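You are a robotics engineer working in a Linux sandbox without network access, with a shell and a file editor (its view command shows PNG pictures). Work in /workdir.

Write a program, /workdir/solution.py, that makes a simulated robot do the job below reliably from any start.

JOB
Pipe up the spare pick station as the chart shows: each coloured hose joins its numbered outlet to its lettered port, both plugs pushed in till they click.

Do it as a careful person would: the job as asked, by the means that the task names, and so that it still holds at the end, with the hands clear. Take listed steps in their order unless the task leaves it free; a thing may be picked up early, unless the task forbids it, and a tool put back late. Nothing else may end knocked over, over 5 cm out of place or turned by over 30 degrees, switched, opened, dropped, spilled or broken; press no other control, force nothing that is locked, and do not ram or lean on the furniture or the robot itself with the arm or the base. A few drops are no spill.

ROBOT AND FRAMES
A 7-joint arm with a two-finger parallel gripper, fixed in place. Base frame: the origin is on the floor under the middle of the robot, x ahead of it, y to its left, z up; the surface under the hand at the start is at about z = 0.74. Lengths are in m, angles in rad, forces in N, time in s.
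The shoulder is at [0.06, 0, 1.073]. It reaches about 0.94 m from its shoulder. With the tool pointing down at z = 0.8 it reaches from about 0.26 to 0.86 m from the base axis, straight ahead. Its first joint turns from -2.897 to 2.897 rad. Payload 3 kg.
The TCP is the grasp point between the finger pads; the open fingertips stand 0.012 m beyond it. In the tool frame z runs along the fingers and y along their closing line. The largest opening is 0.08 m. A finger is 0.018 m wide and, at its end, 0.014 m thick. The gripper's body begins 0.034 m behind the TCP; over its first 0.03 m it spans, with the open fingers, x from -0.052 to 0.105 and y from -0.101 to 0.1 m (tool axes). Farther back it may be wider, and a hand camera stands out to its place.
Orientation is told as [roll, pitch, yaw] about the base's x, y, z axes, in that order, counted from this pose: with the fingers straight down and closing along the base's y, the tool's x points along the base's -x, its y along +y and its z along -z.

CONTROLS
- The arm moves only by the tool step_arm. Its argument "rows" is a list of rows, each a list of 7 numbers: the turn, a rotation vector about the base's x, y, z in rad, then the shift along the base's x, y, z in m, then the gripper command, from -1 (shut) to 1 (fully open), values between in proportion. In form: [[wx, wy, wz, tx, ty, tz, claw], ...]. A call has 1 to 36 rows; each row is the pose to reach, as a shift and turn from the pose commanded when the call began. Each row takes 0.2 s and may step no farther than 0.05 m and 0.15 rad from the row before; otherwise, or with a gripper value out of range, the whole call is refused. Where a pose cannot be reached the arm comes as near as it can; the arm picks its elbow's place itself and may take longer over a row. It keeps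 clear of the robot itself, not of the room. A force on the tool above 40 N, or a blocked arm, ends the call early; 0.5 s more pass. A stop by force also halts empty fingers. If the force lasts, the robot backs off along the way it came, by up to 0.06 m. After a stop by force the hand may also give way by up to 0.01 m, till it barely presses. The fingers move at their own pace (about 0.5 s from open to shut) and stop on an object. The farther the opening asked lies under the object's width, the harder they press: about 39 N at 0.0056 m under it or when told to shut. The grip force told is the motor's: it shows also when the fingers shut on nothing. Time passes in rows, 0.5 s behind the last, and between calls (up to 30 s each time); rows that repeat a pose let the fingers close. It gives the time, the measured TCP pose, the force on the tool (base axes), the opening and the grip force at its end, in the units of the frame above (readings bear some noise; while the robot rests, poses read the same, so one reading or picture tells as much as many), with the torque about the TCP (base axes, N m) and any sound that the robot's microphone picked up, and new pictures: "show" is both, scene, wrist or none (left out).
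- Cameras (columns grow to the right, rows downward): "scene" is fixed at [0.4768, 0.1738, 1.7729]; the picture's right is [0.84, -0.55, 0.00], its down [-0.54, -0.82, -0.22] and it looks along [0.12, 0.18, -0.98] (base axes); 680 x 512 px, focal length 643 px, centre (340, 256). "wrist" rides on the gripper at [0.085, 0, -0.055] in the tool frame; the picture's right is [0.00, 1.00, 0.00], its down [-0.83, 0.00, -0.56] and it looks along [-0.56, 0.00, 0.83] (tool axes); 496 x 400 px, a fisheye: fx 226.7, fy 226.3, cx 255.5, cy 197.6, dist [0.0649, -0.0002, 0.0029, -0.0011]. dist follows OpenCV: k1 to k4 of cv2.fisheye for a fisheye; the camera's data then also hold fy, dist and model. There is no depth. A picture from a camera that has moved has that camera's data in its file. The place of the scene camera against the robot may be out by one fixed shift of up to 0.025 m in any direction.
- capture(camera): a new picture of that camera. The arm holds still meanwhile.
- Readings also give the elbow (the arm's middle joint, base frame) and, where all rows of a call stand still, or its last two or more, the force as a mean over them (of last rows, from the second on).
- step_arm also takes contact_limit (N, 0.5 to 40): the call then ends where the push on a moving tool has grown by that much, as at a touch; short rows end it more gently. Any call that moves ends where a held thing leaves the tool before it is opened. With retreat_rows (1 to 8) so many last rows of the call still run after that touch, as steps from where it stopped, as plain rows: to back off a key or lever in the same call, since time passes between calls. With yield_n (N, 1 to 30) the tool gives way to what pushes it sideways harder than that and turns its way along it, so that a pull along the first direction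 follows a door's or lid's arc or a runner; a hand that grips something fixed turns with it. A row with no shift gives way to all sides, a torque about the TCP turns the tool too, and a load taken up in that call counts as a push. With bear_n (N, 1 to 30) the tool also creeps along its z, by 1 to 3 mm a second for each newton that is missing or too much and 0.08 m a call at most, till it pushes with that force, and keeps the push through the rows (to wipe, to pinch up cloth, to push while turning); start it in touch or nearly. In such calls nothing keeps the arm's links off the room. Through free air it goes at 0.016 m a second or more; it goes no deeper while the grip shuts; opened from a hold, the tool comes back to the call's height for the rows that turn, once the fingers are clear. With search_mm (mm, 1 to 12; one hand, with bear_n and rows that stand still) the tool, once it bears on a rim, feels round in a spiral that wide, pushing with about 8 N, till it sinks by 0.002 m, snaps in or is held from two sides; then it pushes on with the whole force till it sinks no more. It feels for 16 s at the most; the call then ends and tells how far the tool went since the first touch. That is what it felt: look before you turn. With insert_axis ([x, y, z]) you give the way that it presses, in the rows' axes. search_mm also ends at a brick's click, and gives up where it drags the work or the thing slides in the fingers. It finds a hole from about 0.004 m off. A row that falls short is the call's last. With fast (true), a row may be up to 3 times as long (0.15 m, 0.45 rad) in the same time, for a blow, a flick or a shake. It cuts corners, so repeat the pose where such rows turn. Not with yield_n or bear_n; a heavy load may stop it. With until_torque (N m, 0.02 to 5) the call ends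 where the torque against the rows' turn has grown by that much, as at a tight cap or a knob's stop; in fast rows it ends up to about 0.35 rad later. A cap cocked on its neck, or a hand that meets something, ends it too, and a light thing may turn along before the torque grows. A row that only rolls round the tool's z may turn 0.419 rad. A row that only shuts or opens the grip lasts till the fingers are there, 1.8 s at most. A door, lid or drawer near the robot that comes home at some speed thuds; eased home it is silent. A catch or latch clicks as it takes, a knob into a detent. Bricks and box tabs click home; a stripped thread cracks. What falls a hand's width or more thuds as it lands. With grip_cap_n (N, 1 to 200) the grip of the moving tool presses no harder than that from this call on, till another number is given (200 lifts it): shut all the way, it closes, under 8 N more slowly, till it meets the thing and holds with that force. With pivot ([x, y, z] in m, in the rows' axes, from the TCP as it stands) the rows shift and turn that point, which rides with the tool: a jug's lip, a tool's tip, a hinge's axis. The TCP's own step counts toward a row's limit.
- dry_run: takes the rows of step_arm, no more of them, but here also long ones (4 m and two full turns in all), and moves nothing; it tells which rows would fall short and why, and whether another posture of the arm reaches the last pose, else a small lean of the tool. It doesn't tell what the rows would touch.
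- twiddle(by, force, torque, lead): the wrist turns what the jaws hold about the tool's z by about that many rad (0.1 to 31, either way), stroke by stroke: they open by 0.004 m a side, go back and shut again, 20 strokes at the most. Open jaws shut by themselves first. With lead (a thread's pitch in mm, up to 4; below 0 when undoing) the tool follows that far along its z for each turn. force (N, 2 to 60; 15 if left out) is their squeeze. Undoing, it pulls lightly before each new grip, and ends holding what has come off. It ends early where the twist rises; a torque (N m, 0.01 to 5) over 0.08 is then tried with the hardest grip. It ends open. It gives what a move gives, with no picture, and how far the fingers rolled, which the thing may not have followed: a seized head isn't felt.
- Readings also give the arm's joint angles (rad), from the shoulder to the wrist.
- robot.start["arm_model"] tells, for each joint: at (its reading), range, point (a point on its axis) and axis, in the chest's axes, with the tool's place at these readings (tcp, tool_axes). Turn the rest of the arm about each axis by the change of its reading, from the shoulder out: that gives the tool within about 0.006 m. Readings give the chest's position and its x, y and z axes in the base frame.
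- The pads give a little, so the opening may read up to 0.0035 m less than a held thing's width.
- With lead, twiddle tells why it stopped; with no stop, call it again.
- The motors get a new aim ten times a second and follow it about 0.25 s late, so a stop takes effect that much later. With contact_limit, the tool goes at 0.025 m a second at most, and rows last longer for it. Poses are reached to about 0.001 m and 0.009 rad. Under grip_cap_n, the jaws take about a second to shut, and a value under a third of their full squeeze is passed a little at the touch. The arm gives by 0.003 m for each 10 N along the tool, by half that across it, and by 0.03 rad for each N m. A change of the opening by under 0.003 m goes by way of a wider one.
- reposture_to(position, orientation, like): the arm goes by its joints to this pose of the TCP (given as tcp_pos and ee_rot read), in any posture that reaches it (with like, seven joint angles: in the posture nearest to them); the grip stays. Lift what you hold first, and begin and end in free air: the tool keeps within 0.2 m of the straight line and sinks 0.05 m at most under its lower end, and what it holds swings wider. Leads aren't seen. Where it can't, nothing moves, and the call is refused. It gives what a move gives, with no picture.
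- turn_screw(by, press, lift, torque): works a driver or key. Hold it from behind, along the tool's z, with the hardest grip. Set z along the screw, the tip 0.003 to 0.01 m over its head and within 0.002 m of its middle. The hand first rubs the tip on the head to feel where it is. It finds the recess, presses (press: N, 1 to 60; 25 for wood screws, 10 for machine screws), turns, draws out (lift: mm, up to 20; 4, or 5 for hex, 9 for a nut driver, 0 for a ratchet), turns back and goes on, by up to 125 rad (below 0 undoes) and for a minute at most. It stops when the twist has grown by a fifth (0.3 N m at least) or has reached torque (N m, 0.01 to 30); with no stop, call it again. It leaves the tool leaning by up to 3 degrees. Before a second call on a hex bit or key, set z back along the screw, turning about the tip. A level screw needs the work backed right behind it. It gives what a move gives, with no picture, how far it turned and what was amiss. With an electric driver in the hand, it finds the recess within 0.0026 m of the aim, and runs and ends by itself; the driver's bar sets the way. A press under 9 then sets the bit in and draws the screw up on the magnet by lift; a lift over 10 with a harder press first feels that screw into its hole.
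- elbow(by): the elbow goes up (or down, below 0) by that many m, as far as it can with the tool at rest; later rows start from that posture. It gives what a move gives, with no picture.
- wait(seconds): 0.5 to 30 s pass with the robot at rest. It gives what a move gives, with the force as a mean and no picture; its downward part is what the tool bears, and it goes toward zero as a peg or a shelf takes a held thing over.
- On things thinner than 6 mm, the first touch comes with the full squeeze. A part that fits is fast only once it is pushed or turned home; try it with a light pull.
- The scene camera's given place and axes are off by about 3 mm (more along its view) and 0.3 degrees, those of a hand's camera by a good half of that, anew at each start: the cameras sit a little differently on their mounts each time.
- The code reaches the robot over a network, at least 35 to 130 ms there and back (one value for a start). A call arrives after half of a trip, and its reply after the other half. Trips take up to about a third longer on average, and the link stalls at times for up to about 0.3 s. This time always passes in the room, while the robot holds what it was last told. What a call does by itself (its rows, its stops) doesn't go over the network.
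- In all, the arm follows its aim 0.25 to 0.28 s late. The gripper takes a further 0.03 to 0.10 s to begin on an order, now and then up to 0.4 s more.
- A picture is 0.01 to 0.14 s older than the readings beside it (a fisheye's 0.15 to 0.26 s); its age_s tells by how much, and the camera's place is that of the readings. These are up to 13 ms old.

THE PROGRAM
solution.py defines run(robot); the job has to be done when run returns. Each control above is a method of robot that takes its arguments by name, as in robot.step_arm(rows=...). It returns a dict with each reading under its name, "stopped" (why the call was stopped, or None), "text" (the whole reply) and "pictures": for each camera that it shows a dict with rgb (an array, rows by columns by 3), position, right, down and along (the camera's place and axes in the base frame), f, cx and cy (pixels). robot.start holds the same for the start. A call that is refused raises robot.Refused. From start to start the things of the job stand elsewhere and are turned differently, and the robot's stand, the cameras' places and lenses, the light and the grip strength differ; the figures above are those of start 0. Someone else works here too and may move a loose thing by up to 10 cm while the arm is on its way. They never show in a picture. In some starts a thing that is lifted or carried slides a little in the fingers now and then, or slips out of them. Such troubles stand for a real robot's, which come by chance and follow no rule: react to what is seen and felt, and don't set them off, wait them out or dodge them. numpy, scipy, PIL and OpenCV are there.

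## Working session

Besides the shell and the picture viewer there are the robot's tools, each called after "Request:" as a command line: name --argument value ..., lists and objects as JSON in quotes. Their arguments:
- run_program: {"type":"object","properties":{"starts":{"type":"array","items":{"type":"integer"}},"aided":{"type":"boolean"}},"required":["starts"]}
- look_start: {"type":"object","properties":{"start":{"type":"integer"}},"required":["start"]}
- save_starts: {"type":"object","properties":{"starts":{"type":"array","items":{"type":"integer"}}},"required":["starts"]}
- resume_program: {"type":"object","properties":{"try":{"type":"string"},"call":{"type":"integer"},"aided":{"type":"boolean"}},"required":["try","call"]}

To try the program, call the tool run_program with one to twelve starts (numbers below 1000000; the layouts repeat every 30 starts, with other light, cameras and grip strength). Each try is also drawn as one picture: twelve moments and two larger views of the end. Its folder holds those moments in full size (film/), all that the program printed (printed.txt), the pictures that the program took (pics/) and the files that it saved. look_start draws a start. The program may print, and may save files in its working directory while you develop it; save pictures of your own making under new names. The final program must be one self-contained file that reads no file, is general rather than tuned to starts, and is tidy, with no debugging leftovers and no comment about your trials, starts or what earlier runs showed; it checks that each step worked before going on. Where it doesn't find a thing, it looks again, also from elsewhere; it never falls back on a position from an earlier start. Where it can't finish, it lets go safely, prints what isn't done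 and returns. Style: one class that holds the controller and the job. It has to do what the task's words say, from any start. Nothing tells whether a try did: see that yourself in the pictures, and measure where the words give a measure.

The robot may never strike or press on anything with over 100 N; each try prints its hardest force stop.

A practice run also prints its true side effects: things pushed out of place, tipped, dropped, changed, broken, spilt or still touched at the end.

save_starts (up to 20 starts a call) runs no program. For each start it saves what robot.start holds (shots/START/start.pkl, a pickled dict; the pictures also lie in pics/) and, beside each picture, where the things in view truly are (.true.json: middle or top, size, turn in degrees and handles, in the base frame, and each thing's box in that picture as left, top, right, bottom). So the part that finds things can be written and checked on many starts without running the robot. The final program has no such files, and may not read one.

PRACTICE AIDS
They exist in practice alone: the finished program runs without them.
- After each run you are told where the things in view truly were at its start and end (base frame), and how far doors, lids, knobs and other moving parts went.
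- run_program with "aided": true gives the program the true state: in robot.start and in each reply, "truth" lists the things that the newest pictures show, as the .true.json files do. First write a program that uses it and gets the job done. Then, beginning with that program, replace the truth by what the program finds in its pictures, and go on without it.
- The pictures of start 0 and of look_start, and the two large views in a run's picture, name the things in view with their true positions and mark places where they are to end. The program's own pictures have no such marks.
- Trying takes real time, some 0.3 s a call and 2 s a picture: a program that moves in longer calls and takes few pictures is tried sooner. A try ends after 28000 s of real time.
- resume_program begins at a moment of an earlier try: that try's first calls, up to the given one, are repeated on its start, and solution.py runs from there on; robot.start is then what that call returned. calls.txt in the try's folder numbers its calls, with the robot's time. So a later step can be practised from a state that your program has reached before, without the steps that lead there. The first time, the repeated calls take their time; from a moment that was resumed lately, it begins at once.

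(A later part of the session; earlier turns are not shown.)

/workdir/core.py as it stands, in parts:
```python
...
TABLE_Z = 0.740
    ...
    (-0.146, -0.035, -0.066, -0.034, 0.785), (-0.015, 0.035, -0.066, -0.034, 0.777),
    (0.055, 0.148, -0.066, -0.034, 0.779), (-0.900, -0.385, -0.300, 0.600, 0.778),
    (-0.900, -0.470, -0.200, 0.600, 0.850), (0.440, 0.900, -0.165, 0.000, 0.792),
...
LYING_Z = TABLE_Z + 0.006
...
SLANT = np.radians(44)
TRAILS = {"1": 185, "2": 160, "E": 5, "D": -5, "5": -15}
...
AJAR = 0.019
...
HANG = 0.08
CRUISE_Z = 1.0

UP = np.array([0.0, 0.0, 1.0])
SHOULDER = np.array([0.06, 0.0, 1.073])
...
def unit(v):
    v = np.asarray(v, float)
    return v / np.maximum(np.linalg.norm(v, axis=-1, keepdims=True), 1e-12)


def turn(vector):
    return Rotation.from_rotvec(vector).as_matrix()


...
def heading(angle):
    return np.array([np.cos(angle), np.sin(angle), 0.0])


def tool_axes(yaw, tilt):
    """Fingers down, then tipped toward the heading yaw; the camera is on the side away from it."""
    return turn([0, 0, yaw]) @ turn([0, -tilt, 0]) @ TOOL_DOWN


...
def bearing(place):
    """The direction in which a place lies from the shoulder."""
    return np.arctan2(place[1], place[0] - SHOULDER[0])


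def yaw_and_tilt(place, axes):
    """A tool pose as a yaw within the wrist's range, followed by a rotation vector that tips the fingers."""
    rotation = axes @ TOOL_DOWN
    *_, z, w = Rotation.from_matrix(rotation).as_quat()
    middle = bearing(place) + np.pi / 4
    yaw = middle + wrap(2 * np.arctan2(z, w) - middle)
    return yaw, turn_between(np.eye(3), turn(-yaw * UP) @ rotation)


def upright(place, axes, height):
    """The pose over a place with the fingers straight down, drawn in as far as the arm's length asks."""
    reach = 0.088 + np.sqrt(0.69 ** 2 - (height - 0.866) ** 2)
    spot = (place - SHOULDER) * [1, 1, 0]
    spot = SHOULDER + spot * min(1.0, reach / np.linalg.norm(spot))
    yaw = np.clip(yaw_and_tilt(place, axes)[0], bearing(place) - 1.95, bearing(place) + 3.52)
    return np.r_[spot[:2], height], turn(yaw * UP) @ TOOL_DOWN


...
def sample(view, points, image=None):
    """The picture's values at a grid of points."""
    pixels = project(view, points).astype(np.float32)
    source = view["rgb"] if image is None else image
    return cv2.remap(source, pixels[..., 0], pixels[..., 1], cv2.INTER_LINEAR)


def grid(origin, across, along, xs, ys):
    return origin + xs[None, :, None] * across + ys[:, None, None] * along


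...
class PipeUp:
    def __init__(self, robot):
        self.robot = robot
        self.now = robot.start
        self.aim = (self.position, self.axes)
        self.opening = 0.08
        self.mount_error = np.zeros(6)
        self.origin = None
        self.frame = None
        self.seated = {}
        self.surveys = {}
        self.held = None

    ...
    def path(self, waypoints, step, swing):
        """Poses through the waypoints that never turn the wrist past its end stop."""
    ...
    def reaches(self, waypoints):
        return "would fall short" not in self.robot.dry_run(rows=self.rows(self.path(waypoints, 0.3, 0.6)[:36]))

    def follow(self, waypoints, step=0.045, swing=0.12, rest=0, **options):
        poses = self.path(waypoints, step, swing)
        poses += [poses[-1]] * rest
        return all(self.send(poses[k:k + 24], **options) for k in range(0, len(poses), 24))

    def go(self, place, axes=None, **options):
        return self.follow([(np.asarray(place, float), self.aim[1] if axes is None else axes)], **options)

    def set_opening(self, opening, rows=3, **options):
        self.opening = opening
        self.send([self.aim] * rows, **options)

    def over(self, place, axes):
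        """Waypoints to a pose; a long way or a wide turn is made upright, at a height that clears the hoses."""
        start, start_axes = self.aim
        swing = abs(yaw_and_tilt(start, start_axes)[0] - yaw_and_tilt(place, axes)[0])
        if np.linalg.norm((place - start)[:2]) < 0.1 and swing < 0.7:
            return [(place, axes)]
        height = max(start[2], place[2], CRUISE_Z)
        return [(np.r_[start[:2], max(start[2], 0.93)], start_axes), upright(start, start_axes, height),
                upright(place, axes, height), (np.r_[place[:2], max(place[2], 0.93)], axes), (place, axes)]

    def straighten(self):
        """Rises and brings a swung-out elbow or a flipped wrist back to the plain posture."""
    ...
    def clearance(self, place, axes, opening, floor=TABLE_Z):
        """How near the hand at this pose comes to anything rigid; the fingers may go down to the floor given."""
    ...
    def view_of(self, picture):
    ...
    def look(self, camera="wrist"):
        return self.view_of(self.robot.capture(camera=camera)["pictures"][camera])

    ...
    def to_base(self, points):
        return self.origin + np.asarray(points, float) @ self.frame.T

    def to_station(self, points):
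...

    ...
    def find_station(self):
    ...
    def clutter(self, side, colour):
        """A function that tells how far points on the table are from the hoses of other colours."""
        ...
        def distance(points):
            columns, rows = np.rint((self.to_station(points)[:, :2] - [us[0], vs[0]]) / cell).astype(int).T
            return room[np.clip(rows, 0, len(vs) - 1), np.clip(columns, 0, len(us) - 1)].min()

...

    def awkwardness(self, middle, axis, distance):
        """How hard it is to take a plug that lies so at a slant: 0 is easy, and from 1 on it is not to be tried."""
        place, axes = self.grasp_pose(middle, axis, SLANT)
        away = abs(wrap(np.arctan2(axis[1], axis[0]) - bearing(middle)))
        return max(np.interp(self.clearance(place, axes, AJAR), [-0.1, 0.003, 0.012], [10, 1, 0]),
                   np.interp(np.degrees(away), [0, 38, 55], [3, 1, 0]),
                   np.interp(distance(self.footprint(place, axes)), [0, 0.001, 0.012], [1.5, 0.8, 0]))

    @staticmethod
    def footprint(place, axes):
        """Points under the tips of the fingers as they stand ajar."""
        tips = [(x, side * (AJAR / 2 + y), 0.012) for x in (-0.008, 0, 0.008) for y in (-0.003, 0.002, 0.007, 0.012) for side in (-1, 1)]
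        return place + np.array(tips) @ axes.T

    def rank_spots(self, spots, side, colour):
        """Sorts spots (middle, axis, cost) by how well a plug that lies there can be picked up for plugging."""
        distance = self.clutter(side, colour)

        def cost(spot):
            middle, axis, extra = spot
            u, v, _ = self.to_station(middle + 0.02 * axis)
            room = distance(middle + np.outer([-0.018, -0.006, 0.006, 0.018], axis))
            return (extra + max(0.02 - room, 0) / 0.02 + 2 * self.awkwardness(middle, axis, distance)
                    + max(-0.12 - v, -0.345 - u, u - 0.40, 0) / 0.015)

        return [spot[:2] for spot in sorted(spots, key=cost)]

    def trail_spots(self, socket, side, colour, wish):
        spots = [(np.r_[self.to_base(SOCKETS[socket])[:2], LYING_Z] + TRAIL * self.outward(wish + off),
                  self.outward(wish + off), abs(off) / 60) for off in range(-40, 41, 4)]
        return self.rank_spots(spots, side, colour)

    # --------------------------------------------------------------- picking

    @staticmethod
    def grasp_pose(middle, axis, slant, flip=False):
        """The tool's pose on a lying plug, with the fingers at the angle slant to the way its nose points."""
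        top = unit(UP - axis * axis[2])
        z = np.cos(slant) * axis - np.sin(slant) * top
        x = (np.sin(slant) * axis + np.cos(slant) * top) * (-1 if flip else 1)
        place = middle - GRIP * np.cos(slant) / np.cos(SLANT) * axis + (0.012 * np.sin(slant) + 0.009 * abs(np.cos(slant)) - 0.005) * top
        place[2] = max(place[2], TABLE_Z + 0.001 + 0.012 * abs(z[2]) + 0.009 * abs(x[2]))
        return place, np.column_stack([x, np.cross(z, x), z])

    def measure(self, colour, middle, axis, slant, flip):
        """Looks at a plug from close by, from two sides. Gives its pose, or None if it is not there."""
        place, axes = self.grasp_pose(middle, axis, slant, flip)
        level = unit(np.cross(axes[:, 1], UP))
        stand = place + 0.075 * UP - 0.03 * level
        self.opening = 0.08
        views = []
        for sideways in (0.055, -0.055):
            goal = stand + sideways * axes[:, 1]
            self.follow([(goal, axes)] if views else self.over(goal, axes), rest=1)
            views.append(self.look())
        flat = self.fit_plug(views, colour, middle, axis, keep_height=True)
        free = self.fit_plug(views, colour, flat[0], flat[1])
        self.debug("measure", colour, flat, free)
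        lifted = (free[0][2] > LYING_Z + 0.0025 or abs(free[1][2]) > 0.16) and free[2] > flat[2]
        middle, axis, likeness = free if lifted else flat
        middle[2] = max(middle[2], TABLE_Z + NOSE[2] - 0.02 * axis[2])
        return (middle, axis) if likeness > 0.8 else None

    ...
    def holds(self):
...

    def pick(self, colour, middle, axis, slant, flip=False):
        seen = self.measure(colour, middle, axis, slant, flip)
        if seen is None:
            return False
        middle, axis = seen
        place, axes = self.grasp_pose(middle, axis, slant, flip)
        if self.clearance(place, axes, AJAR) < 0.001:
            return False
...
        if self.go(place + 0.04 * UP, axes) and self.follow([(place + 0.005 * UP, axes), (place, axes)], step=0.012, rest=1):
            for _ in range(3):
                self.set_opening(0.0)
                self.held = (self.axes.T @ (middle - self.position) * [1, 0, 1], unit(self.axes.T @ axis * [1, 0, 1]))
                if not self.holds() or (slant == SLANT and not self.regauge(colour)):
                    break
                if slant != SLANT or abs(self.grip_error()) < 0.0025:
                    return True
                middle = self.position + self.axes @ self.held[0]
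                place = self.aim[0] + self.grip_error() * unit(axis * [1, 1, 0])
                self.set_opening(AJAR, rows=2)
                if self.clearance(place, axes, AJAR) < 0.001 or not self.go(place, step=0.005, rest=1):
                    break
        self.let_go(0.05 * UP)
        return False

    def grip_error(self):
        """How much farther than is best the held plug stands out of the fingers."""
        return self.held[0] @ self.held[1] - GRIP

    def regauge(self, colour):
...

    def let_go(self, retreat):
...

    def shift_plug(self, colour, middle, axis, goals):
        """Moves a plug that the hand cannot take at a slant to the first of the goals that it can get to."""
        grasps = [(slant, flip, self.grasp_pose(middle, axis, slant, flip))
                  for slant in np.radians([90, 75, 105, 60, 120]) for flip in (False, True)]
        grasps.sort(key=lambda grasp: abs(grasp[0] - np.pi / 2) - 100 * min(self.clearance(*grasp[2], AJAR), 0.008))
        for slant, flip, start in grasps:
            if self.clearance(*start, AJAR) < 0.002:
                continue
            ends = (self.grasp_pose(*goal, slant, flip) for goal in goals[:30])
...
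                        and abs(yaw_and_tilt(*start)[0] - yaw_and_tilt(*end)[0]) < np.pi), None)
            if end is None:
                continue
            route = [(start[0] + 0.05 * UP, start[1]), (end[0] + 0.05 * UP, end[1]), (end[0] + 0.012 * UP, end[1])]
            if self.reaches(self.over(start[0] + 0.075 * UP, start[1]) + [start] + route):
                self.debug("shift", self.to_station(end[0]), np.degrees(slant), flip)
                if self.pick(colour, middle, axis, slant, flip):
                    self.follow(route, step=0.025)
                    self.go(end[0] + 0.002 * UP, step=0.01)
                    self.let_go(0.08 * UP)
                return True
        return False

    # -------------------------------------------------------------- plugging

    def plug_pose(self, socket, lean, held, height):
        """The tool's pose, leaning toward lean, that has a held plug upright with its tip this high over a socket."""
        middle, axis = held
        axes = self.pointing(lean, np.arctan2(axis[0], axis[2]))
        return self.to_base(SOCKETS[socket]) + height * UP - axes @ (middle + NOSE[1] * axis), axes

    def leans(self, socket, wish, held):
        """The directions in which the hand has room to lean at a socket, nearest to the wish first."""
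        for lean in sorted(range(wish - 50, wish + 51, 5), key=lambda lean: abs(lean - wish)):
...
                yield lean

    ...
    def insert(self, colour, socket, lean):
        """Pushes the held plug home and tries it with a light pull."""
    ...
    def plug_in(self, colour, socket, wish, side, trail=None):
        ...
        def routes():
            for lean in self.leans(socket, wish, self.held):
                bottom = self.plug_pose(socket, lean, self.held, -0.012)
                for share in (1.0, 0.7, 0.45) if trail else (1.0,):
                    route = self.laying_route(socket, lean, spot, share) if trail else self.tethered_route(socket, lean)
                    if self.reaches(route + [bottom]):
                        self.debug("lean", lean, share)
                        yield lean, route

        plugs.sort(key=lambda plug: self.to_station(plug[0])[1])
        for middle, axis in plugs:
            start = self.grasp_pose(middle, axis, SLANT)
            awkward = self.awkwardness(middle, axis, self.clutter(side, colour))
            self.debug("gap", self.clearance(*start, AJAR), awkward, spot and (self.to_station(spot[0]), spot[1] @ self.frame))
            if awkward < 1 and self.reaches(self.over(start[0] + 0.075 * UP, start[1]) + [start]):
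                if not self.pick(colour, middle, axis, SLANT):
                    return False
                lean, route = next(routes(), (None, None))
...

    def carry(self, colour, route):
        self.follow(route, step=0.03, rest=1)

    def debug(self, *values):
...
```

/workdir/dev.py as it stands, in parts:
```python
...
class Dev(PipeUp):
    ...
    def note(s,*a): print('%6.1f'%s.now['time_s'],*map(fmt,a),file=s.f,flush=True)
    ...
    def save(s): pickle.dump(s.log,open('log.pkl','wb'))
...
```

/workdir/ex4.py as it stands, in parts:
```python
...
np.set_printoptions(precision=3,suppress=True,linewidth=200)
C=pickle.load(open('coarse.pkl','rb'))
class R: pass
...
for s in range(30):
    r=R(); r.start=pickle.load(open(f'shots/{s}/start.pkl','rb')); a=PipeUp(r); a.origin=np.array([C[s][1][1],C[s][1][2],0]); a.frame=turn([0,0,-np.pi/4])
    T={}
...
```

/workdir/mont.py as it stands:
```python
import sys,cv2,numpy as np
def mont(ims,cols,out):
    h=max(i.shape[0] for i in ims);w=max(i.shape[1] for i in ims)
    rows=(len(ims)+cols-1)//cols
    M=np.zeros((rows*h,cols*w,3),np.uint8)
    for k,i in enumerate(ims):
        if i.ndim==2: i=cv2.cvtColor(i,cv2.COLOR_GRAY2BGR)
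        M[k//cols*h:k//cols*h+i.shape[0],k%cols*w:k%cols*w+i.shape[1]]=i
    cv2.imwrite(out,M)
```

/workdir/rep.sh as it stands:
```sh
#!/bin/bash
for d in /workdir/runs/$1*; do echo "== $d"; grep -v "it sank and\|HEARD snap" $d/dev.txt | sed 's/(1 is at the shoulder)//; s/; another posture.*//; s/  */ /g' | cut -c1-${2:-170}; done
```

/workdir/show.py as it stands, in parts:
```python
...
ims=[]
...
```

View /workdir/runs/013_start21/film.png

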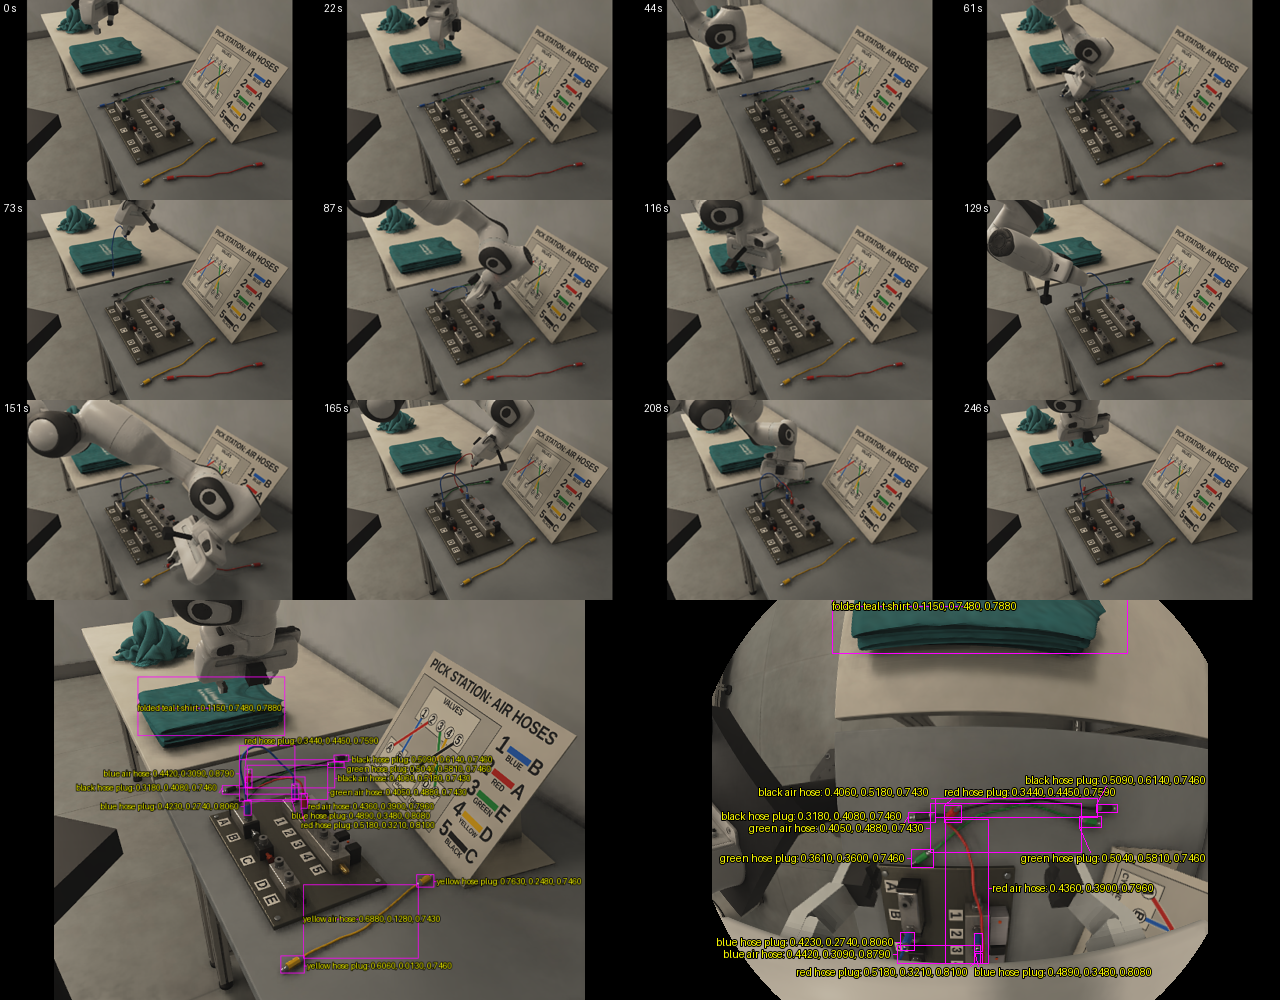

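```bash
cd /workdir && awk '$1>186 && $1<225' runs/013_start21/calls_dev.txt | sed 's/  */ /g' | cut -c1-170; python show.py 013 wrist 4 100,60,420,380 1.0 21 22 23 24 25 26 27 28
```

```text
 187.6 21 [-0.2628 0.0307 0.9702] F [-1.2, -0.5, -1.2] w 0.0798 q [0.84 0.12 0.08 2.23 0.61 0.83 1.28] {}
 191.7 14 [-0.2377 0.1526 0.8269] F [0.4, -0.2, 0.7] w 0.0798 q [ 1.35 0.73 -0.46 1.75 0.44 0.76 1.99] {}
 197.1 24 [-0.2627 0.1094 0.8279] F [0.1, -0.1, 0.4] w 0.0798 q [ 0.9 0.57 0.09 1.93 -0.09 0.64 -0.49] {}
 202.5 24 [-0.2883 0.0665 0.8281] F [0.0, 0.2, 0.6] w 0.0798 q [ 0.42 0.6 0.62 2.05 -0.58 0.66 -2.95] {}
 204.2 6 [-0.2934 0.058 0.8283] F [0.1, -0.5, 0.5] w 0.0798 q [ 0.32 0.64 0.74 2.07 -0.68 0.69 -3.46] {}
 206.4 6 [-0.2428 0.0908 0.7996] F [-0.4, -0.3, 0.0] w 0.0195 q [ 0.66 0.91 0.51 1.49 -0.69 1.46 -3.36] {}
 207.9 5 [-0.2421 0.0898 0.7593] F [-0.2, 0.2, 0.2] w 0.0195 q [ 0.68 0.99 0.49 1.46 -0.71 1.41 -3.34] {}
 209.3 3 [-0.2421 0.0898 0.7593] F [-0.28, -0.09, 0.0] w 0.011 q [ 0.68 0.99 0.49 1.46 -0.71 1.41 -3.34] {}
 214.6 24 [-0.2333 0.0928 0.7826] F [11.3, -5.7, 1.3] w 0.011 q [ 0.59 0.63 0.33 2.09 0.33 0.31 -1.4 ] {}
 216.4 6 [-0.2303 0.133 0.7555] F [8.7, -14.5, 6.1] w 0.0109 q [ 0.65 0.77 0.27 1.92 0.29 0.34 -1.35] {}
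 219.4 2 [-0.2217 0.1325 0.7593] F [1.54, -3.06, 1.28] w 0.0194 q [ 0.63 0.76 0.28 1.93 0.29 0.34 -1.36] {}
 220.8 4 [-0.2388 0.1326 0.831 ] F [2.3, -2.9, -1.6] w 0.019 q [ 0.65 0.59 0.28 1.98 0.28 0.44 -1.28] {}
34
```

View /workdir/v/b.png

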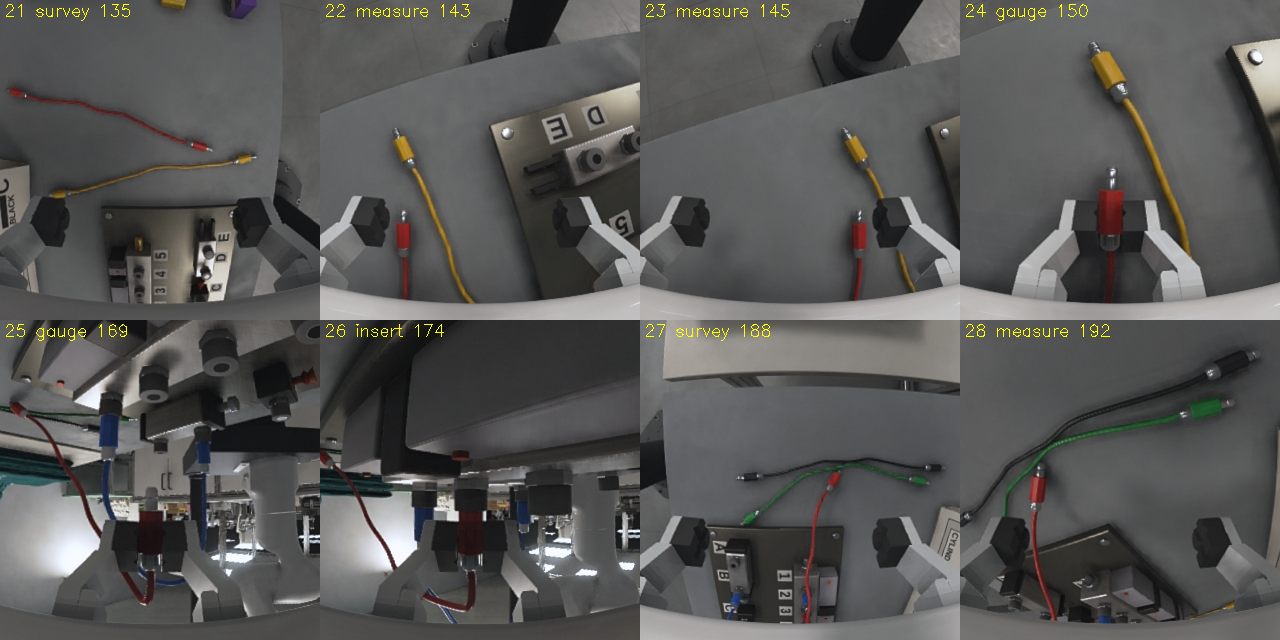

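```bash
cd /workdir
cat > ex6.py <<'E'
from core import *
import pickle,sys
C=pickle.load(open('coarse.pkl','rb'))
class R: pass
ims=[]
for s in map(int,sys.argv[1:]):
    r=R(); r.start=pickle.load(open(f'shots/{s}/start.pkl','rb')); a=PipeUp(r); a.origin=np.array([C[s][1][1],C[s][1][2],0]); a.frame=turn([0,0,-np.pi/4])
    row=[]
    for cam,z in (('scene',0.74),('wrist',0.74),('scene',0.776),('wrist',0.776)):
        v=a.view_of(r.start['pictures'][cam])
        us=np.arange(-0.52,-0.12,0.00125); vs=np.arange(0.40,-0.2,-0.00125)
        im=np.ascontiguousarray(sample(v,grid(a.origin+UP*z,a.frame[:,0],a.frame[:,1],us,vs))[...,::-1].clip(0,255).astype(np.uint8))
        for u in (-0.45,-0.40,-0.35): c=int((u+.52)/.00125); cv2.line(im,(c,0),(c,30),(0,255,255),1); cv2.line(im,(c,450),(c,480),(0,255,255),1); cv2.line(im,(c,230),(c,250),(0,255,255),1)
        cv2.putText(im,'%d %s %.3f'%(s,cam,z),(150,20),0,0.5,(0,0,255),1); row.append(im)
    ims.append(np.hstack(row))
cv2.imwrite('v/a.png',np.vstack(ims))
E
python ex6.py 26 4
```

```text
(no output)
```

View /workdir/v/a.png

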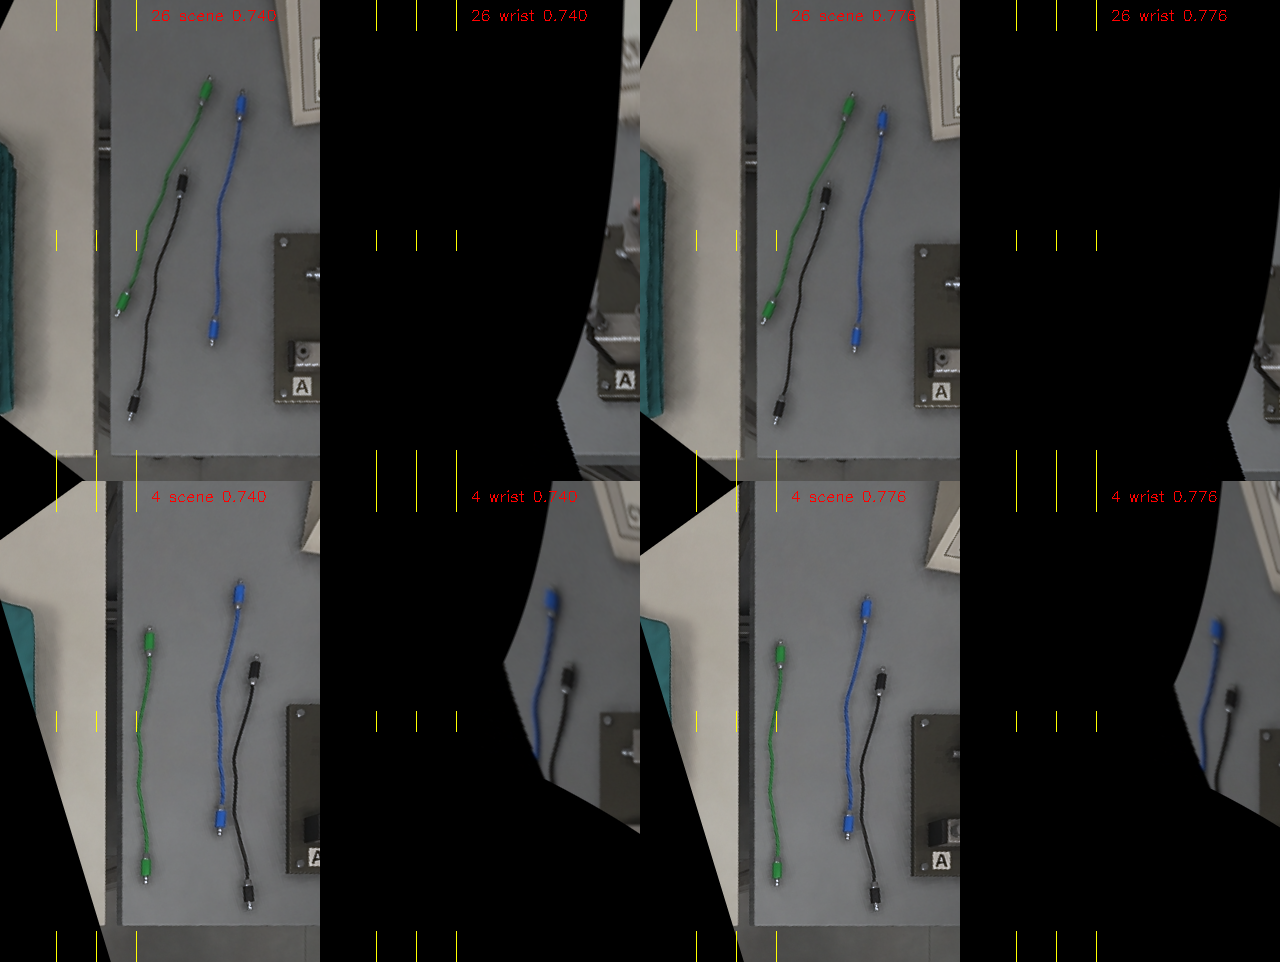

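```bash
cd /workdir && python - <<'E'
s=open('core.py').read()
def rep(a,b,n=1):
    global s
    assert s.count(a)>=1,a
    s=s.replace(a,b) if n==0 else s.replace(a,b,n)
def between(a,b,new):
    global s
    i=s.index(a); j=s.index(b,i); s=s[:i]+new+s[j:]
rep('middle = bearing(place) + np.pi / 4','middle = bearing(place) + YAW_MIDDLE')
rep('CRUISE_Z = 1.0\n','CRUISE_Z = 1.0\nYAW_MIDDLE = np.radians(20)\n')
rep('def upright(','''def yaw_margin(place, axes):
    """How far a pose is from the yaw at which the wrist has to go round the other way."""
    return np.pi - abs(yaw_and_tilt(place, axes)[0] - bearing(place) - YAW_MIDDLE)


def upright(''')
rep('(-0.900, -0.385, -0.300, 0.600, 0.778)','(-0.900, -0.395, -0.300, 0.600, 0.778)')
between('    def awkwardness(','    def rank_spots(','''    def awkwardness(self, middle, axis, distance):
        """How hard it is to take a plug that lies so at a slant: 0 is easy, and from 1 on it is not to be tried."""
        place, axes = self.grasp_pose(middle, axis, SLANT)
        outward = axes[:, 2] @ heading(bearing(place))
        return max(np.interp(self.clearance(place, axes, AJAR), [-0.1, 0.003, 0.012], [10, 1, 0]),
                   np.interp(outward, [0.41, 0.57, 1.0], [0, 1, 3]),
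                   np.interp(yaw_margin(place, axes), [0, 0.3, 0.5], [2, 1, 0]),
                   np.interp(self.finger_room(place, axes, distance), [0, 0.001, 0.012], [1.5, 0.8, 0]))

    @staticmethod
    def finger_room(place, axes, distance):
        """How far the tips of the fingers, standing ajar, are from other hoses on the table."""
        tips = [(x, side * (AJAR / 2 + y), 0.012) for x in (-0.008, 0, 0.008) for y in (-0.003, 0.002, 0.007, 0.012)
                for side in (-1, 1)]
        tips = place + np.array(tips) @ axes.T
        return distance(tips[tips[:, 2] < TABLE_Z + 0.005])

''')
rep('np.clip(columns, 0, len(us) - 1)].min()','np.clip(columns, 0, len(us) - 1)].min(initial=1.0)')
between('    def measure(','        flat = self.fit_plug','''    def measure(self, colour, middle, axis):
        """Looks at a plug from close by, from two sides. Gives its pose, or None if it is not there."""
        axes = upright(middle, tool_axes(np.arctan2(axis[1], axis[0]) + np.pi, 0), CRUISE_Z)[1] @ turn([0, -0.26, 0])
        ahead = unit(axes[:, 0] * [1, 1, 0])
        self.opening = AJAR
        views = []
        for sideways in (0.055, -0.055):
            stand = np.r_[middle[:2], max(middle[2] + 0.08, 0.845)] - 0.01 * ahead + sideways * axes[:, 1]
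            stands = [stand + back * (0.5 * UP - self.outward(90)) for back in np.arange(0, 0.2, 0.02)]
            stand = next((stand for stand in stands if self.clearance(stand, axes, AJAR) > 0.008), stands[-1])
            self.follow(self.over(stand, axes, near=0.16), rest=1)
            views.append(self.look())
''')
rep('def over(self, place, axes):','def over(self, place, axes, near=0.1):')
rep('[:2]) < 0.1 and swing','[:2]) < near and swing')
between('    def pick(','    def grip_error','''    def grab(self, middle, axis, place, axes):
        """Shuts the fingers on a plug, at the given pose of the tool."""
        self.opening = AJAR
        if not (self.follow(self.over(place + 0.04 * UP, axes, near=0.16))
                and self.follow([(place + 0.005 * UP, axes), (place, axes)], step=0.012, rest=1)):
            return False
        return self.shut(middle, axis)

    def shut(self, middle, axis):
        self.set_opening(0.0)
        self.held = (self.axes.T @ (middle - self.position) * [1, 0, 1], unit(self.axes.T @ axis * [1, 0, 1]))
        return self.holds()

    def pick(self, colour, middle, axis):
        """Takes a plug at a slant, and grips it anew if it sits too far in or out."""
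        place, axes = self.grasp_pose(middle, axis, SLANT)
        gripped = self.grab(middle, axis, place, axes)
        for _ in range(3):
            if not (gripped and self.regauge(colour)):
                break
            if abs(self.grip_error()) < 0.0025:
                return True
            middle = self.position + self.axes @ self.held[0]
            place = self.aim[0] + self.grip_error() * unit(axis * [1, 1, 0])
            self.set_opening(AJAR, rows=2)
            gripped = (self.clearance(place, axes, AJAR) > 0.001 and self.go(place, step=0.005, rest=1)
                       and self.shut(middle, axis))
        self.let_go(0.05 * UP)
        return False

''')
between('    def shift_plug(','    # -------------------------------------------------------------- plugging','''    def shift_plug(self, middle, axis, goals, distance):
        """Moves a plug that the hand cannot take at a slant to the first of the goals that it can get to."""
        def grasp(middle, axis, slant, flip):
            return self.grasp_pose(middle, unit(axis * [1, 1, 0]), slant, flip)

        def cost(way):
            pose = grasp(middle, axis, *way)
            return abs(way[0] - np.pi / 2) - 100 * min(self.clearance(*pose, AJAR), 0.008) - min(yaw_margin(*pose), 1)

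        for way in sorted([(slant, flip) for slant in np.radians([90, 75, 105, 60, 120]) for flip in (False, True)], key=cost):
            start = grasp(middle, axis, *way)
            if self.clearance(*start, AJAR) < 0.001 or yaw_margin(*start) < 0.3:
                continue
            ends = (grasp(*goal, *way) for goal in goals[:30])
            end = next((end for end in ends if self.clearance(*end, AJAR) > 0.004 and yaw_margin(*end) > 0.3
                        and abs(yaw_and_tilt(*start)[0] - yaw_and_tilt(*end)[0]) < 2.0), None)
            if end is None:
                continue
            lift = 0.003 * UP * (self.finger_room(*start, distance) < 0.001)
            landing = np.r_[end[0][:2], max(start[0][2] + lift[2], end[0][2]) + 0.002]
            route = [(start[0] + 0.05 * UP, start[1]), (landing + 0.05 * UP, end[1]), (landing + 0.01 * UP, end[1])]
            if self.reaches(self.over(start[0] + 0.04 * UP, start[1], near=0.16) + [start] + route):
                self.debug("shift", self.to_station(end[0]), np.degrees(way[0]), way[1], lift[2], self.clearance(*start, AJAR))
                if self.grab(middle, axis, start[0] + lift, start[1]) and self.follow(route, step=0.025):
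                    self.go(landing, step=0.01)
                self.let_go(0.08 * UP)
                return True
        return False

''')
rep('''            if self.clearance(*self.plug_pose(socket, lean, held, -0.012), AJAR) > 0.002:''','''            pose = self.plug_pose(socket, lean, held, -0.012)
            if self.clearance(*pose, AJAR) > 0.002 and yaw_margin(*pose) > 0.3:''')
between('        plugs.sort(key=lambda plug: self.to_station(plug[0])[1])','    def carry(','''        distance = self.clutter(side, colour)
        plugs.sort(key=lambda plug: (min(self.awkwardness(*plug, distance), 1), self.to_station(plug[0])[1]))
        for plug in plugs:
            plug = self.measure(colour, *plug)
            if plug is None:
                return False
            middle, axis = plug
            start = self.grasp_pose(middle, axis, SLANT)
            awkward = self.awkwardness(middle, axis, distance)
            self.debug("gap", self.clearance(*start, AJAR), awkward, spot and (self.to_station(spot[0]), spot[1] @ self.frame))
            if awkward < 1 and self.reaches(self.over(start[0] + 0.04 * UP, start[1], near=0.16) + [start]):
                if not self.pick(colour, middle, axis):
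                    return False
                lean, route = next(routes(), (None, None))
                if lean is None:
                    self.let_go(0.05 * UP)
                    raise RuntimeError("no lean")
                self.carry(colour, route)
                if not self.insert(colour, socket, lean):
                    raise RuntimeError("no insert")
                return True
            if trail:
                level = unit(axis * [1, 1, 0])
                spots = [(self.to_base([side * u, v, LYING_Z]), turn(np.radians(angle) * UP) @ level)
                         for u in np.arange(0.23, 0.34, 0.015) for v in self.to_station(middle)[1] + np.array([0, 0.03])
                         for angle in (-40, -20, 0, 20, 40)]
                goals = self.rank_spots([(m, a, np.linalg.norm(m - middle) / 0.2 + (1 - a @ level)) for m, a in spots], side, colour)
            else:
                first = next(name for name, tint in self.seated.items() if tint == colour)
                goals = self.trail_spots(first, side, colour, TRAILS[first])
            if self.shift_plug(middle, axis, goals, distance):
                break
        return False

''')
rep('''        self.opening = 0.08
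        self.straighten()''','''        self.opening = 0.08
        self.straighten()''')
open('core.py','w').write(s)
E
python - <<'E'
import sys; sys.path.insert(0,'/workdir')
from core import *
a=tool_axes(0.3,0)@turn([0,-0.26,0]); print(a.round(2)); print(tool_axes(0.3,-0.26).round(2))
E
```

```text
[[-0.92 -0.3   0.25]
 [-0.29  0.96  0.08]
 [-0.26  0.   -0.97]]
[[-0.92 -0.3  -0.25]
 [-0.29  0.96 -0.08]
 [ 0.26  0.   -0.97]]
```

```bash
cd /workdir && sed -i 's/CRUISE_Z)\[1\] @ turn(\[0, -0.26, 0\])/CRUISE_Z)[1] @ turn([0, 0.26, 0])/' core.py && grep -n "0.26, 0" core.py
```

```text
581:        axes = upright(middle, tool_axes(np.arctan2(axis[1], axis[0]) + np.pi, 0), CRUISE_Z)[1] @ turn([0, 0.26, 0])
```

Request:
run_program --starts '[21]' --aided true

```text
start 21: the program ran to its end; ended at 237 s after 146 calls; force stops 0; side effects: red hose a is still touched; blue hose is still touched; picture: runs/014_start21/film.png
truly, at the start (base frame, m): blue air hose middle [0.396, 0.422, 0.743]; blue hose plug middle [0.498, 0.52, 0.746], turned -43.0 degrees; blue hose plug middle [0.302, 0.316, 0.746], turned -43.0 degrees; red air hose middle [0.794, 0.11, 0.743]; red hose plug middle [0.916, 0.182, 0.746], turned -62.0 degrees; red hose plug middle [0.667, 0.048, 0.746], turned -62.0 degrees; green air hose middle [0.453, 0.492, 0.744]; green hose plug middle [0.548, 0.597, 0.746], turned -41.0 degrees; green hose plug middle [0.373, 0.377, 0.746], turned -33.0 degrees; yellow air hose middle [0.688, 0.128, 0.743]; yellow hose plug middle [0.763, 0.248, 0.746], turned -34.0 degrees; yellow hose plug middle [0.606, 0.013, 0.746], turned -34.0 degrees; black air hose middle [0.412, 0.516, 0.743]; black hose plug middle [0.512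, 0.617, 0.746], turned -43.0 degrees; black hose plug middle [0.319, 0.409, 0.746], turned -43.0 degrees
truly, at the end (base frame, m): blue air hose middle [0.442, 0.315, 0.879]; blue hose plug middle [0.423, 0.274, 0.806], turned -171.0 degrees; blue hose plug middle [0.49, 0.349, 0.808], turned 115.0 degrees; red air hose middle [0.451, 0.336, 0.893]; red hose plug middle [0.384, 0.316, 0.848], turned -170.0 degrees; red hose plug middle [0.518, 0.32, 0.808], turned 113.0 degrees; green air hose middle [0.408, 0.488, 0.743]; green hose plug middle [0.507, 0.582, 0.746], turned -56.0 degrees; green hose plug middle [0.361, 0.361, 0.746], turned -9.0 degrees; yellow air hose middle [0.688, 0.128, 0.743]; yellow hose plug middle [0.763, 0.248, 0.746], turned -34.0 degrees; yellow hose plug middle [0.606, 0.013, 0.746], turned -34.0 degrees; black air hose middle [0.408, 0.518, 0.743]; black hose plug middle [0.51, 0.615, 0.746], turned -47.0 degrees; black hose plug middle [0.319, 0.408, 0.746], turned -40.0 degrees; piping chart middle [0.776, 0.476, 0.873], turned -53.0 degrees
```

```bash
cd /workdir && ./rep.sh 014 | tail -32; python show.py 014 wrist 4 100,60,420,380 1.0 $(python -c "
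import pickle;L=[p for p in pickle.load(open('runs/014_start21/log.pkl','rb')) if p['cam']=='wrist'];print(*range(len(L)-8,len(L)))")
```

```text
 171.2 carry 6 [-0.032 0.057 0.872] ([-0.221 0.08 0.75 ])
 171.2 gauge red -0.0006 0.3744 true shift [0.3 0.1 2.4] w 0.0104
 177.3 insert 2 snap 0.0182
 191.2 plugs red (([-0.2327 0.078 0.746 ] [-0.83 0.5578 0. ]))
 194.7 measure red | err [ 1.5 0. -3.7] yaw -26.3 z 0.7483 pitch 0.0 lk 0.77 | err [0.9 0.8 1.6] yaw -25.9 z 0.7550 pitch -34.2 lk 0.98
 194.7 gap 0.0441 0.9622 None
 199.5 gauge red -0.0006 0.5411 true shift [-0.7 -0.1 2.4] w 0.0107
 199.5 lean 300 1.0000
 210.9 carry 3 [-0.126 -0.058 0.87 ] ([-0.039 0.049 0.806])
 210.9 gauge red -0.0011 0.4440 true shift [-0.7 0.1 2.2] w 0.0108
 217.2 insert A None 0.0076
 218.6 gauge red -0.0006 0.4410 true shift [0.4 0.4 2.1] w 0.0104
 229.2 SHORT 0.0084 0.0051 [ 2.5 -1. -2. 2.79 0.27 -0.59 -1.49]
 229.2 insert A None 0.0064
 230.5 SHORT 0.0046 0.0041 [ 2.48 -0.8 -1.96 2.85 0.12 -0.51 -1.22]
 230.5 gauge red -0.0004 0.4451 true shift [0.5 0.2 1.7] w 0.0099
 231.9 SHORT 0.0041 0.0066 [ 2.55 -0.89 -2.07 2.81 0.09 -0.56 -1.26]
 235.8 insert A None 0.0109
 237.3 Traceback (most recent call last):
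 File "solution.py", line 5, in run
 try: job(a,robot)
 ~~~^^^^^^^^^
 File "solution.py", line 16, in job
 if not any(a.plug_in(col,s2,l2,tr[0]) for _ in range(3)): return
 ~~~^^^^^^^^^^^^^^^^^^^^^^^^^^^^^^^^^^^^^^^^^^^^^^
 File "solution.py", line 16, in <genexpr>
 if not any(a.plug_in(col,s2,l2,tr[0]) for _ in range(3)): return
 ~~~~~~~~~^^^^^^^^^^^^^^^^^
 File "/workdir/core.py", line 789, in plug_in
 raise RuntimeError("no insert")
RuntimeError: no insert

34
```

View /workdir/v/b.png

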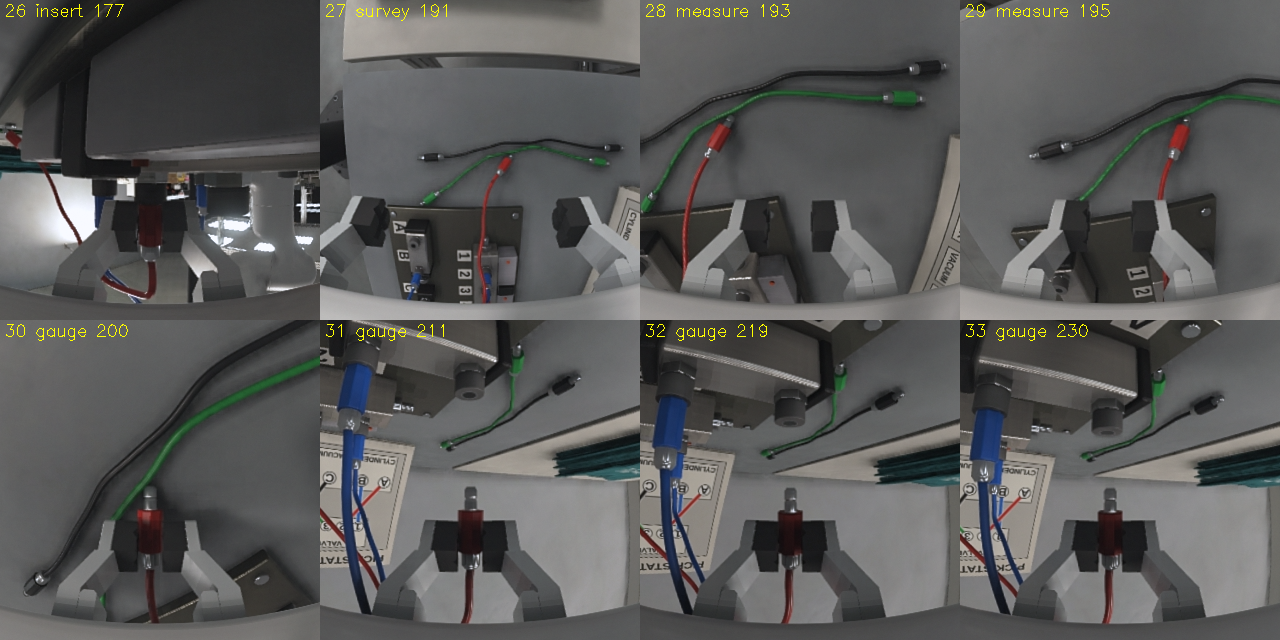

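```bash
cd /workdir && awk '($1>112 && $1<132) || ($1>171 && $1<181) || $1>199' runs/014_start21/calls_dev.txt | sed 's/  */ /g' | cut -c1-150; grep -i "STOP" runs/014_start21/dev.txt | cut -c1-200; ls runs/014_start21/film
```

```text
 112.5 18 [-0.0593 -0.0756 0.953 ] F [0.16, -0.29, -0.31] w 0.0102 q [ 1.02 -0.18 -0.42 2.58 -0.11 0.73 -0.62] {}
 115.0 9 [-0.0694 -0.0576 0.8707] F [-0.16, 0.16, -0.36] w 0.0102 q [ 1.49 0.11 -0.9 2.63 1.9 0.57 -2.46] {}
 116.5 4 [-0.0703 -0.0586 0.826 ] F [0.4, 0.5, 0.0] w 0.0102 q [ 1.44 0.31 -0.85 2.61 2.04 0.73 -2.55] {}
 128.0 3 [-0.0676 -0.0616 0.8042] F [-0.13, -0.36, 8.4] w 0.0101 q [ 1.36 0.4 -0.81 2.61 2.12 0.9 -2.66] {'bear_n': 24, 'search_mm': 5, 'insert_axis':
 129.5 2 [-0.0676 -0.0616 0.8042] F [0.23, -0.21, 0.2] w 0.0192 q [ 1.36 0.4 -0.81 2.61 2.12 0.9 -2.66] {}
 130.6 3 [-0.0456 -0.0994 0.8433] F [0.6, -0.1, 0.4] w 0.0192 q [ 1.36 0.16 -0.92 2.72 1.94 0.77 -2.67] {}
 131.9 3 [-0.0442 -0.0991 0.9444] F [0.5, -0.4, 0.8] w 0.0192 q [ 1.31 -0.39 -0.85 2.8 1.46 0.34 -2.26] {}
 171.2 7 [-0.0322 0.0568 0.8718] F [-0.07, -0.12, 0.0] w 0.0104 q [ 0.47 0.73 0.02 1.51 0.32 1.61 -2.76] {}
 172.7 4 [-0.0327 0.0571 0.8284] F [-0.1, 0.2, -0.4] w 0.0104 q [ 0.48 0.8 0. 1.5 0.32 1.55 -2.78] {}
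 177.3 3 [-0.0303 0.0587 0.8071] F [-0.09, -0.63, 11.12] w 0.0104 q [ 0.46 0.9 0.02 1.41 0.32 1.6 -2.79] {'bear_n': 24, 'search_mm': 5, 'insert_axis':
 178.6 2 [-0.0303 0.0587 0.8071] F [-0.12, -0.2, 0.26] w 0.0191 q [ 0.46 0.9 0.02 1.41 0.32 1.61 -2.79] {}
 179.7 3 [0.0007 0.0907 0.8467] F [0.6, 0.3, 0.5] w 0.0191 q [ 0.42 0.98 0.03 1.15 0.3 1.78 -2.76] {}
 180.9 3 [0.0001 0.0897 0.9476] F [0.2, -0.7, -0.2] w 0.0191 q [ 0.4 0.84 0.06 1.13 0.3 1.92 -2.7 ] {}
 199.5 3 [-0.2323 0.076 0.7642] F [0.13, 0.1, 0.08] w 0.0107 q [ 1.14 0.62 -0.15 2.11 0.7 0.31 1.9 ] {}
 200.8 3 [-0.233 0.0757 0.7951] F [-0.12, -0.05, 0.26] w 0.0107 q [ 1.18 0.55 -0.2 2.14 0.65 0.36 1.95] {}
 202.9 8 [-0.1469 0.0484 0.9368] F [0.17, -0.42, 0.25] w 0.0107 q [ 1.24 0.2 -0.44 2.21 0.12 0.76 1.87] {}
 208.3 23 [-0.1159 -0.0749 0.9528] F [0.02, 0.05, -0.42] w 0.0108 q [ 1.21 -0.2 -0.49 2.61 -0.14 0.71 -0.47] {}
 210.9 9 [-0.1257 -0.0577 0.87 ] F [0.37, -0.14, 0.29] w 0.0108 q [ 2.35 -1.02 -1.69 2.8 0.75 -0.55 -1.81] {}
 212.4 4 [-0.126 -0.0575 0.8267] F [-0.3, -0.8, 0.5] w 0.0108 q [ 2.48 -0.99 -1.96 2.8 0.32 -0.57 -1.5 ] {}
 217.2 3 [-0.1255 -0.0567 0.8169] F [-0.01, -0.22, 7.51] w 0.0104 q [ 2.5 -1.02 -2. 2.79 0.27 -0.59 -1.51] {'bear_n': 24, 'search_mm': 5, 'insert_axis
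 218.6 4 [-0.1255 -0.0574 0.855 ] F [0.4, -0.5, 0.9] w 0.0104 q [ 2.42 -0.88 -1.86 2.84 0.35 -0.51 -1.44] {}
 219.8 3 [-0.1258 -0.0577 0.8252] F [0.3, 0.0, -0.5] w 0.0104 q [ 2.49 -0.97 -1.97 2.8 0.29 -0.58 -1.48] {}
 229.2 3 [-0.1253 -0.0577 0.8176] F [0.65, 0.36, 7.6] w 0.0099 q [ 2.5 -1. -2. 2.79 0.27 -0.59 -1.49] {'bear_n': 24, 'search_mm': 5, 'insert_axis': [0
 230.5 4 [-0.1259 -0.0586 0.8495] F [-0.7, 0.1, 0.2] w 0.0099 q [ 2.48 -0.8 -1.96 2.85 0.12 -0.51 -1.22] {}
 231.9 3 [-0.126 -0.0581 0.8216] F [3.0, 0.0, 0.3] w 0.0103 q [ 2.55 -0.89 -2.07 2.81 0.09 -0.56 -1.26] {}
 235.8 3 [-0.1246 -0.0585 0.8126] F [1.08, -0.88, 10.45] w 0.0102 q [ 2.55 -0.94 -2.1 2.8 0.05 -0.58 -1.3 ] {'bear_n': 24, 'search_mm': 5, 'insert_axi
 237.3 5 [-0.1259 -0.0579 0.8535] F [-0.5, 0.3, 0.1] w 0.0102 q [ 2.47 -0.79 -1.95 2.85 0.11 -0.5 -1.2 ] {}
  83.5    STOP stopped in row 3: it sank and bears again, or is held from two sides; the commanded pose is now the measured o
 128.0    STOP stopped in row 3: it sank and bears again, or is held from two sides; the commanded pose is now the measured o
 177.3    STOP stopped in row 3: it sank and bears again, or is held from two sides; the commanded pose is now the measured o
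 217.2    STOP stopped in row 3: it sank and bears again, or is held from two sides; the commanded pose is now the measured o
 235.8    STOP stopped in row 3: it sank and bears again, or is held from two sides; the commanded pose is now the measured o
00_0s.png
01_22s.png
02_43s.png
03_60s.png
04_73s.png
05_93s.png
06_113s.png
07_132s.png
08_162s.png
09_171s.png
10_203s.png
11_237s.png
```

```bash
cd /workdir && cp solution.py sol_plan.py && cat > solution.py <<'E'
import sys; sys.path.insert(0,'/workdir')
from dev import *
def run(robot):
    a=Dev(robot)
    try: job(a,robot)
    except Exception: a.note(traceback.format_exc())
    finally: a.save()
def job(a,robot):
    a.note(a.find_station(),a.origin,a.mount_error)
    ax=np.array([np.sin(SLANT),0,np.cos(SLANT)]); held=(0.0075*ax,ax); a.opening=AJAR
    for s,lean in (('A',300),('A',315),('B',300),('C',290),('D',285),('E',295)):
        p,R=a.plug_pose(s,lean,held,0.045); pb,_=a.plug_pose(s,lean,held,0.005)
        nu=np.degrees(yaw_and_tilt(p,R)[0]-bearing(p))
        _,R2=a.plug_pose(s,lean+max(85-nu,0),held,0.045)
        a.follow([upright(p,R2,0.96)],step=0.03,rest=1); a.note(s,lean,'nu',nu,np.round(a.now['joint angles'],2))
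        a.follow([(np.r_[p[:2],0.92],R2)],step=0.03,rest=1); a.note('   ',np.round(a.now['joint angles'],2))
        a.follow([(p,R),(pb,R)],step=0.03,rest=5); a.note('   ',np.round(a.now['joint angles'],2),a.now['elbow'])
        a.follow([(p,R),(np.r_[p[:2],0.92],R2),upright(p,R2,0.96)],step=0.03,rest=1); a.note('   ',np.round(a.now['joint angles'],2))
        a.straighten()
E
```

```text
(no output)
```

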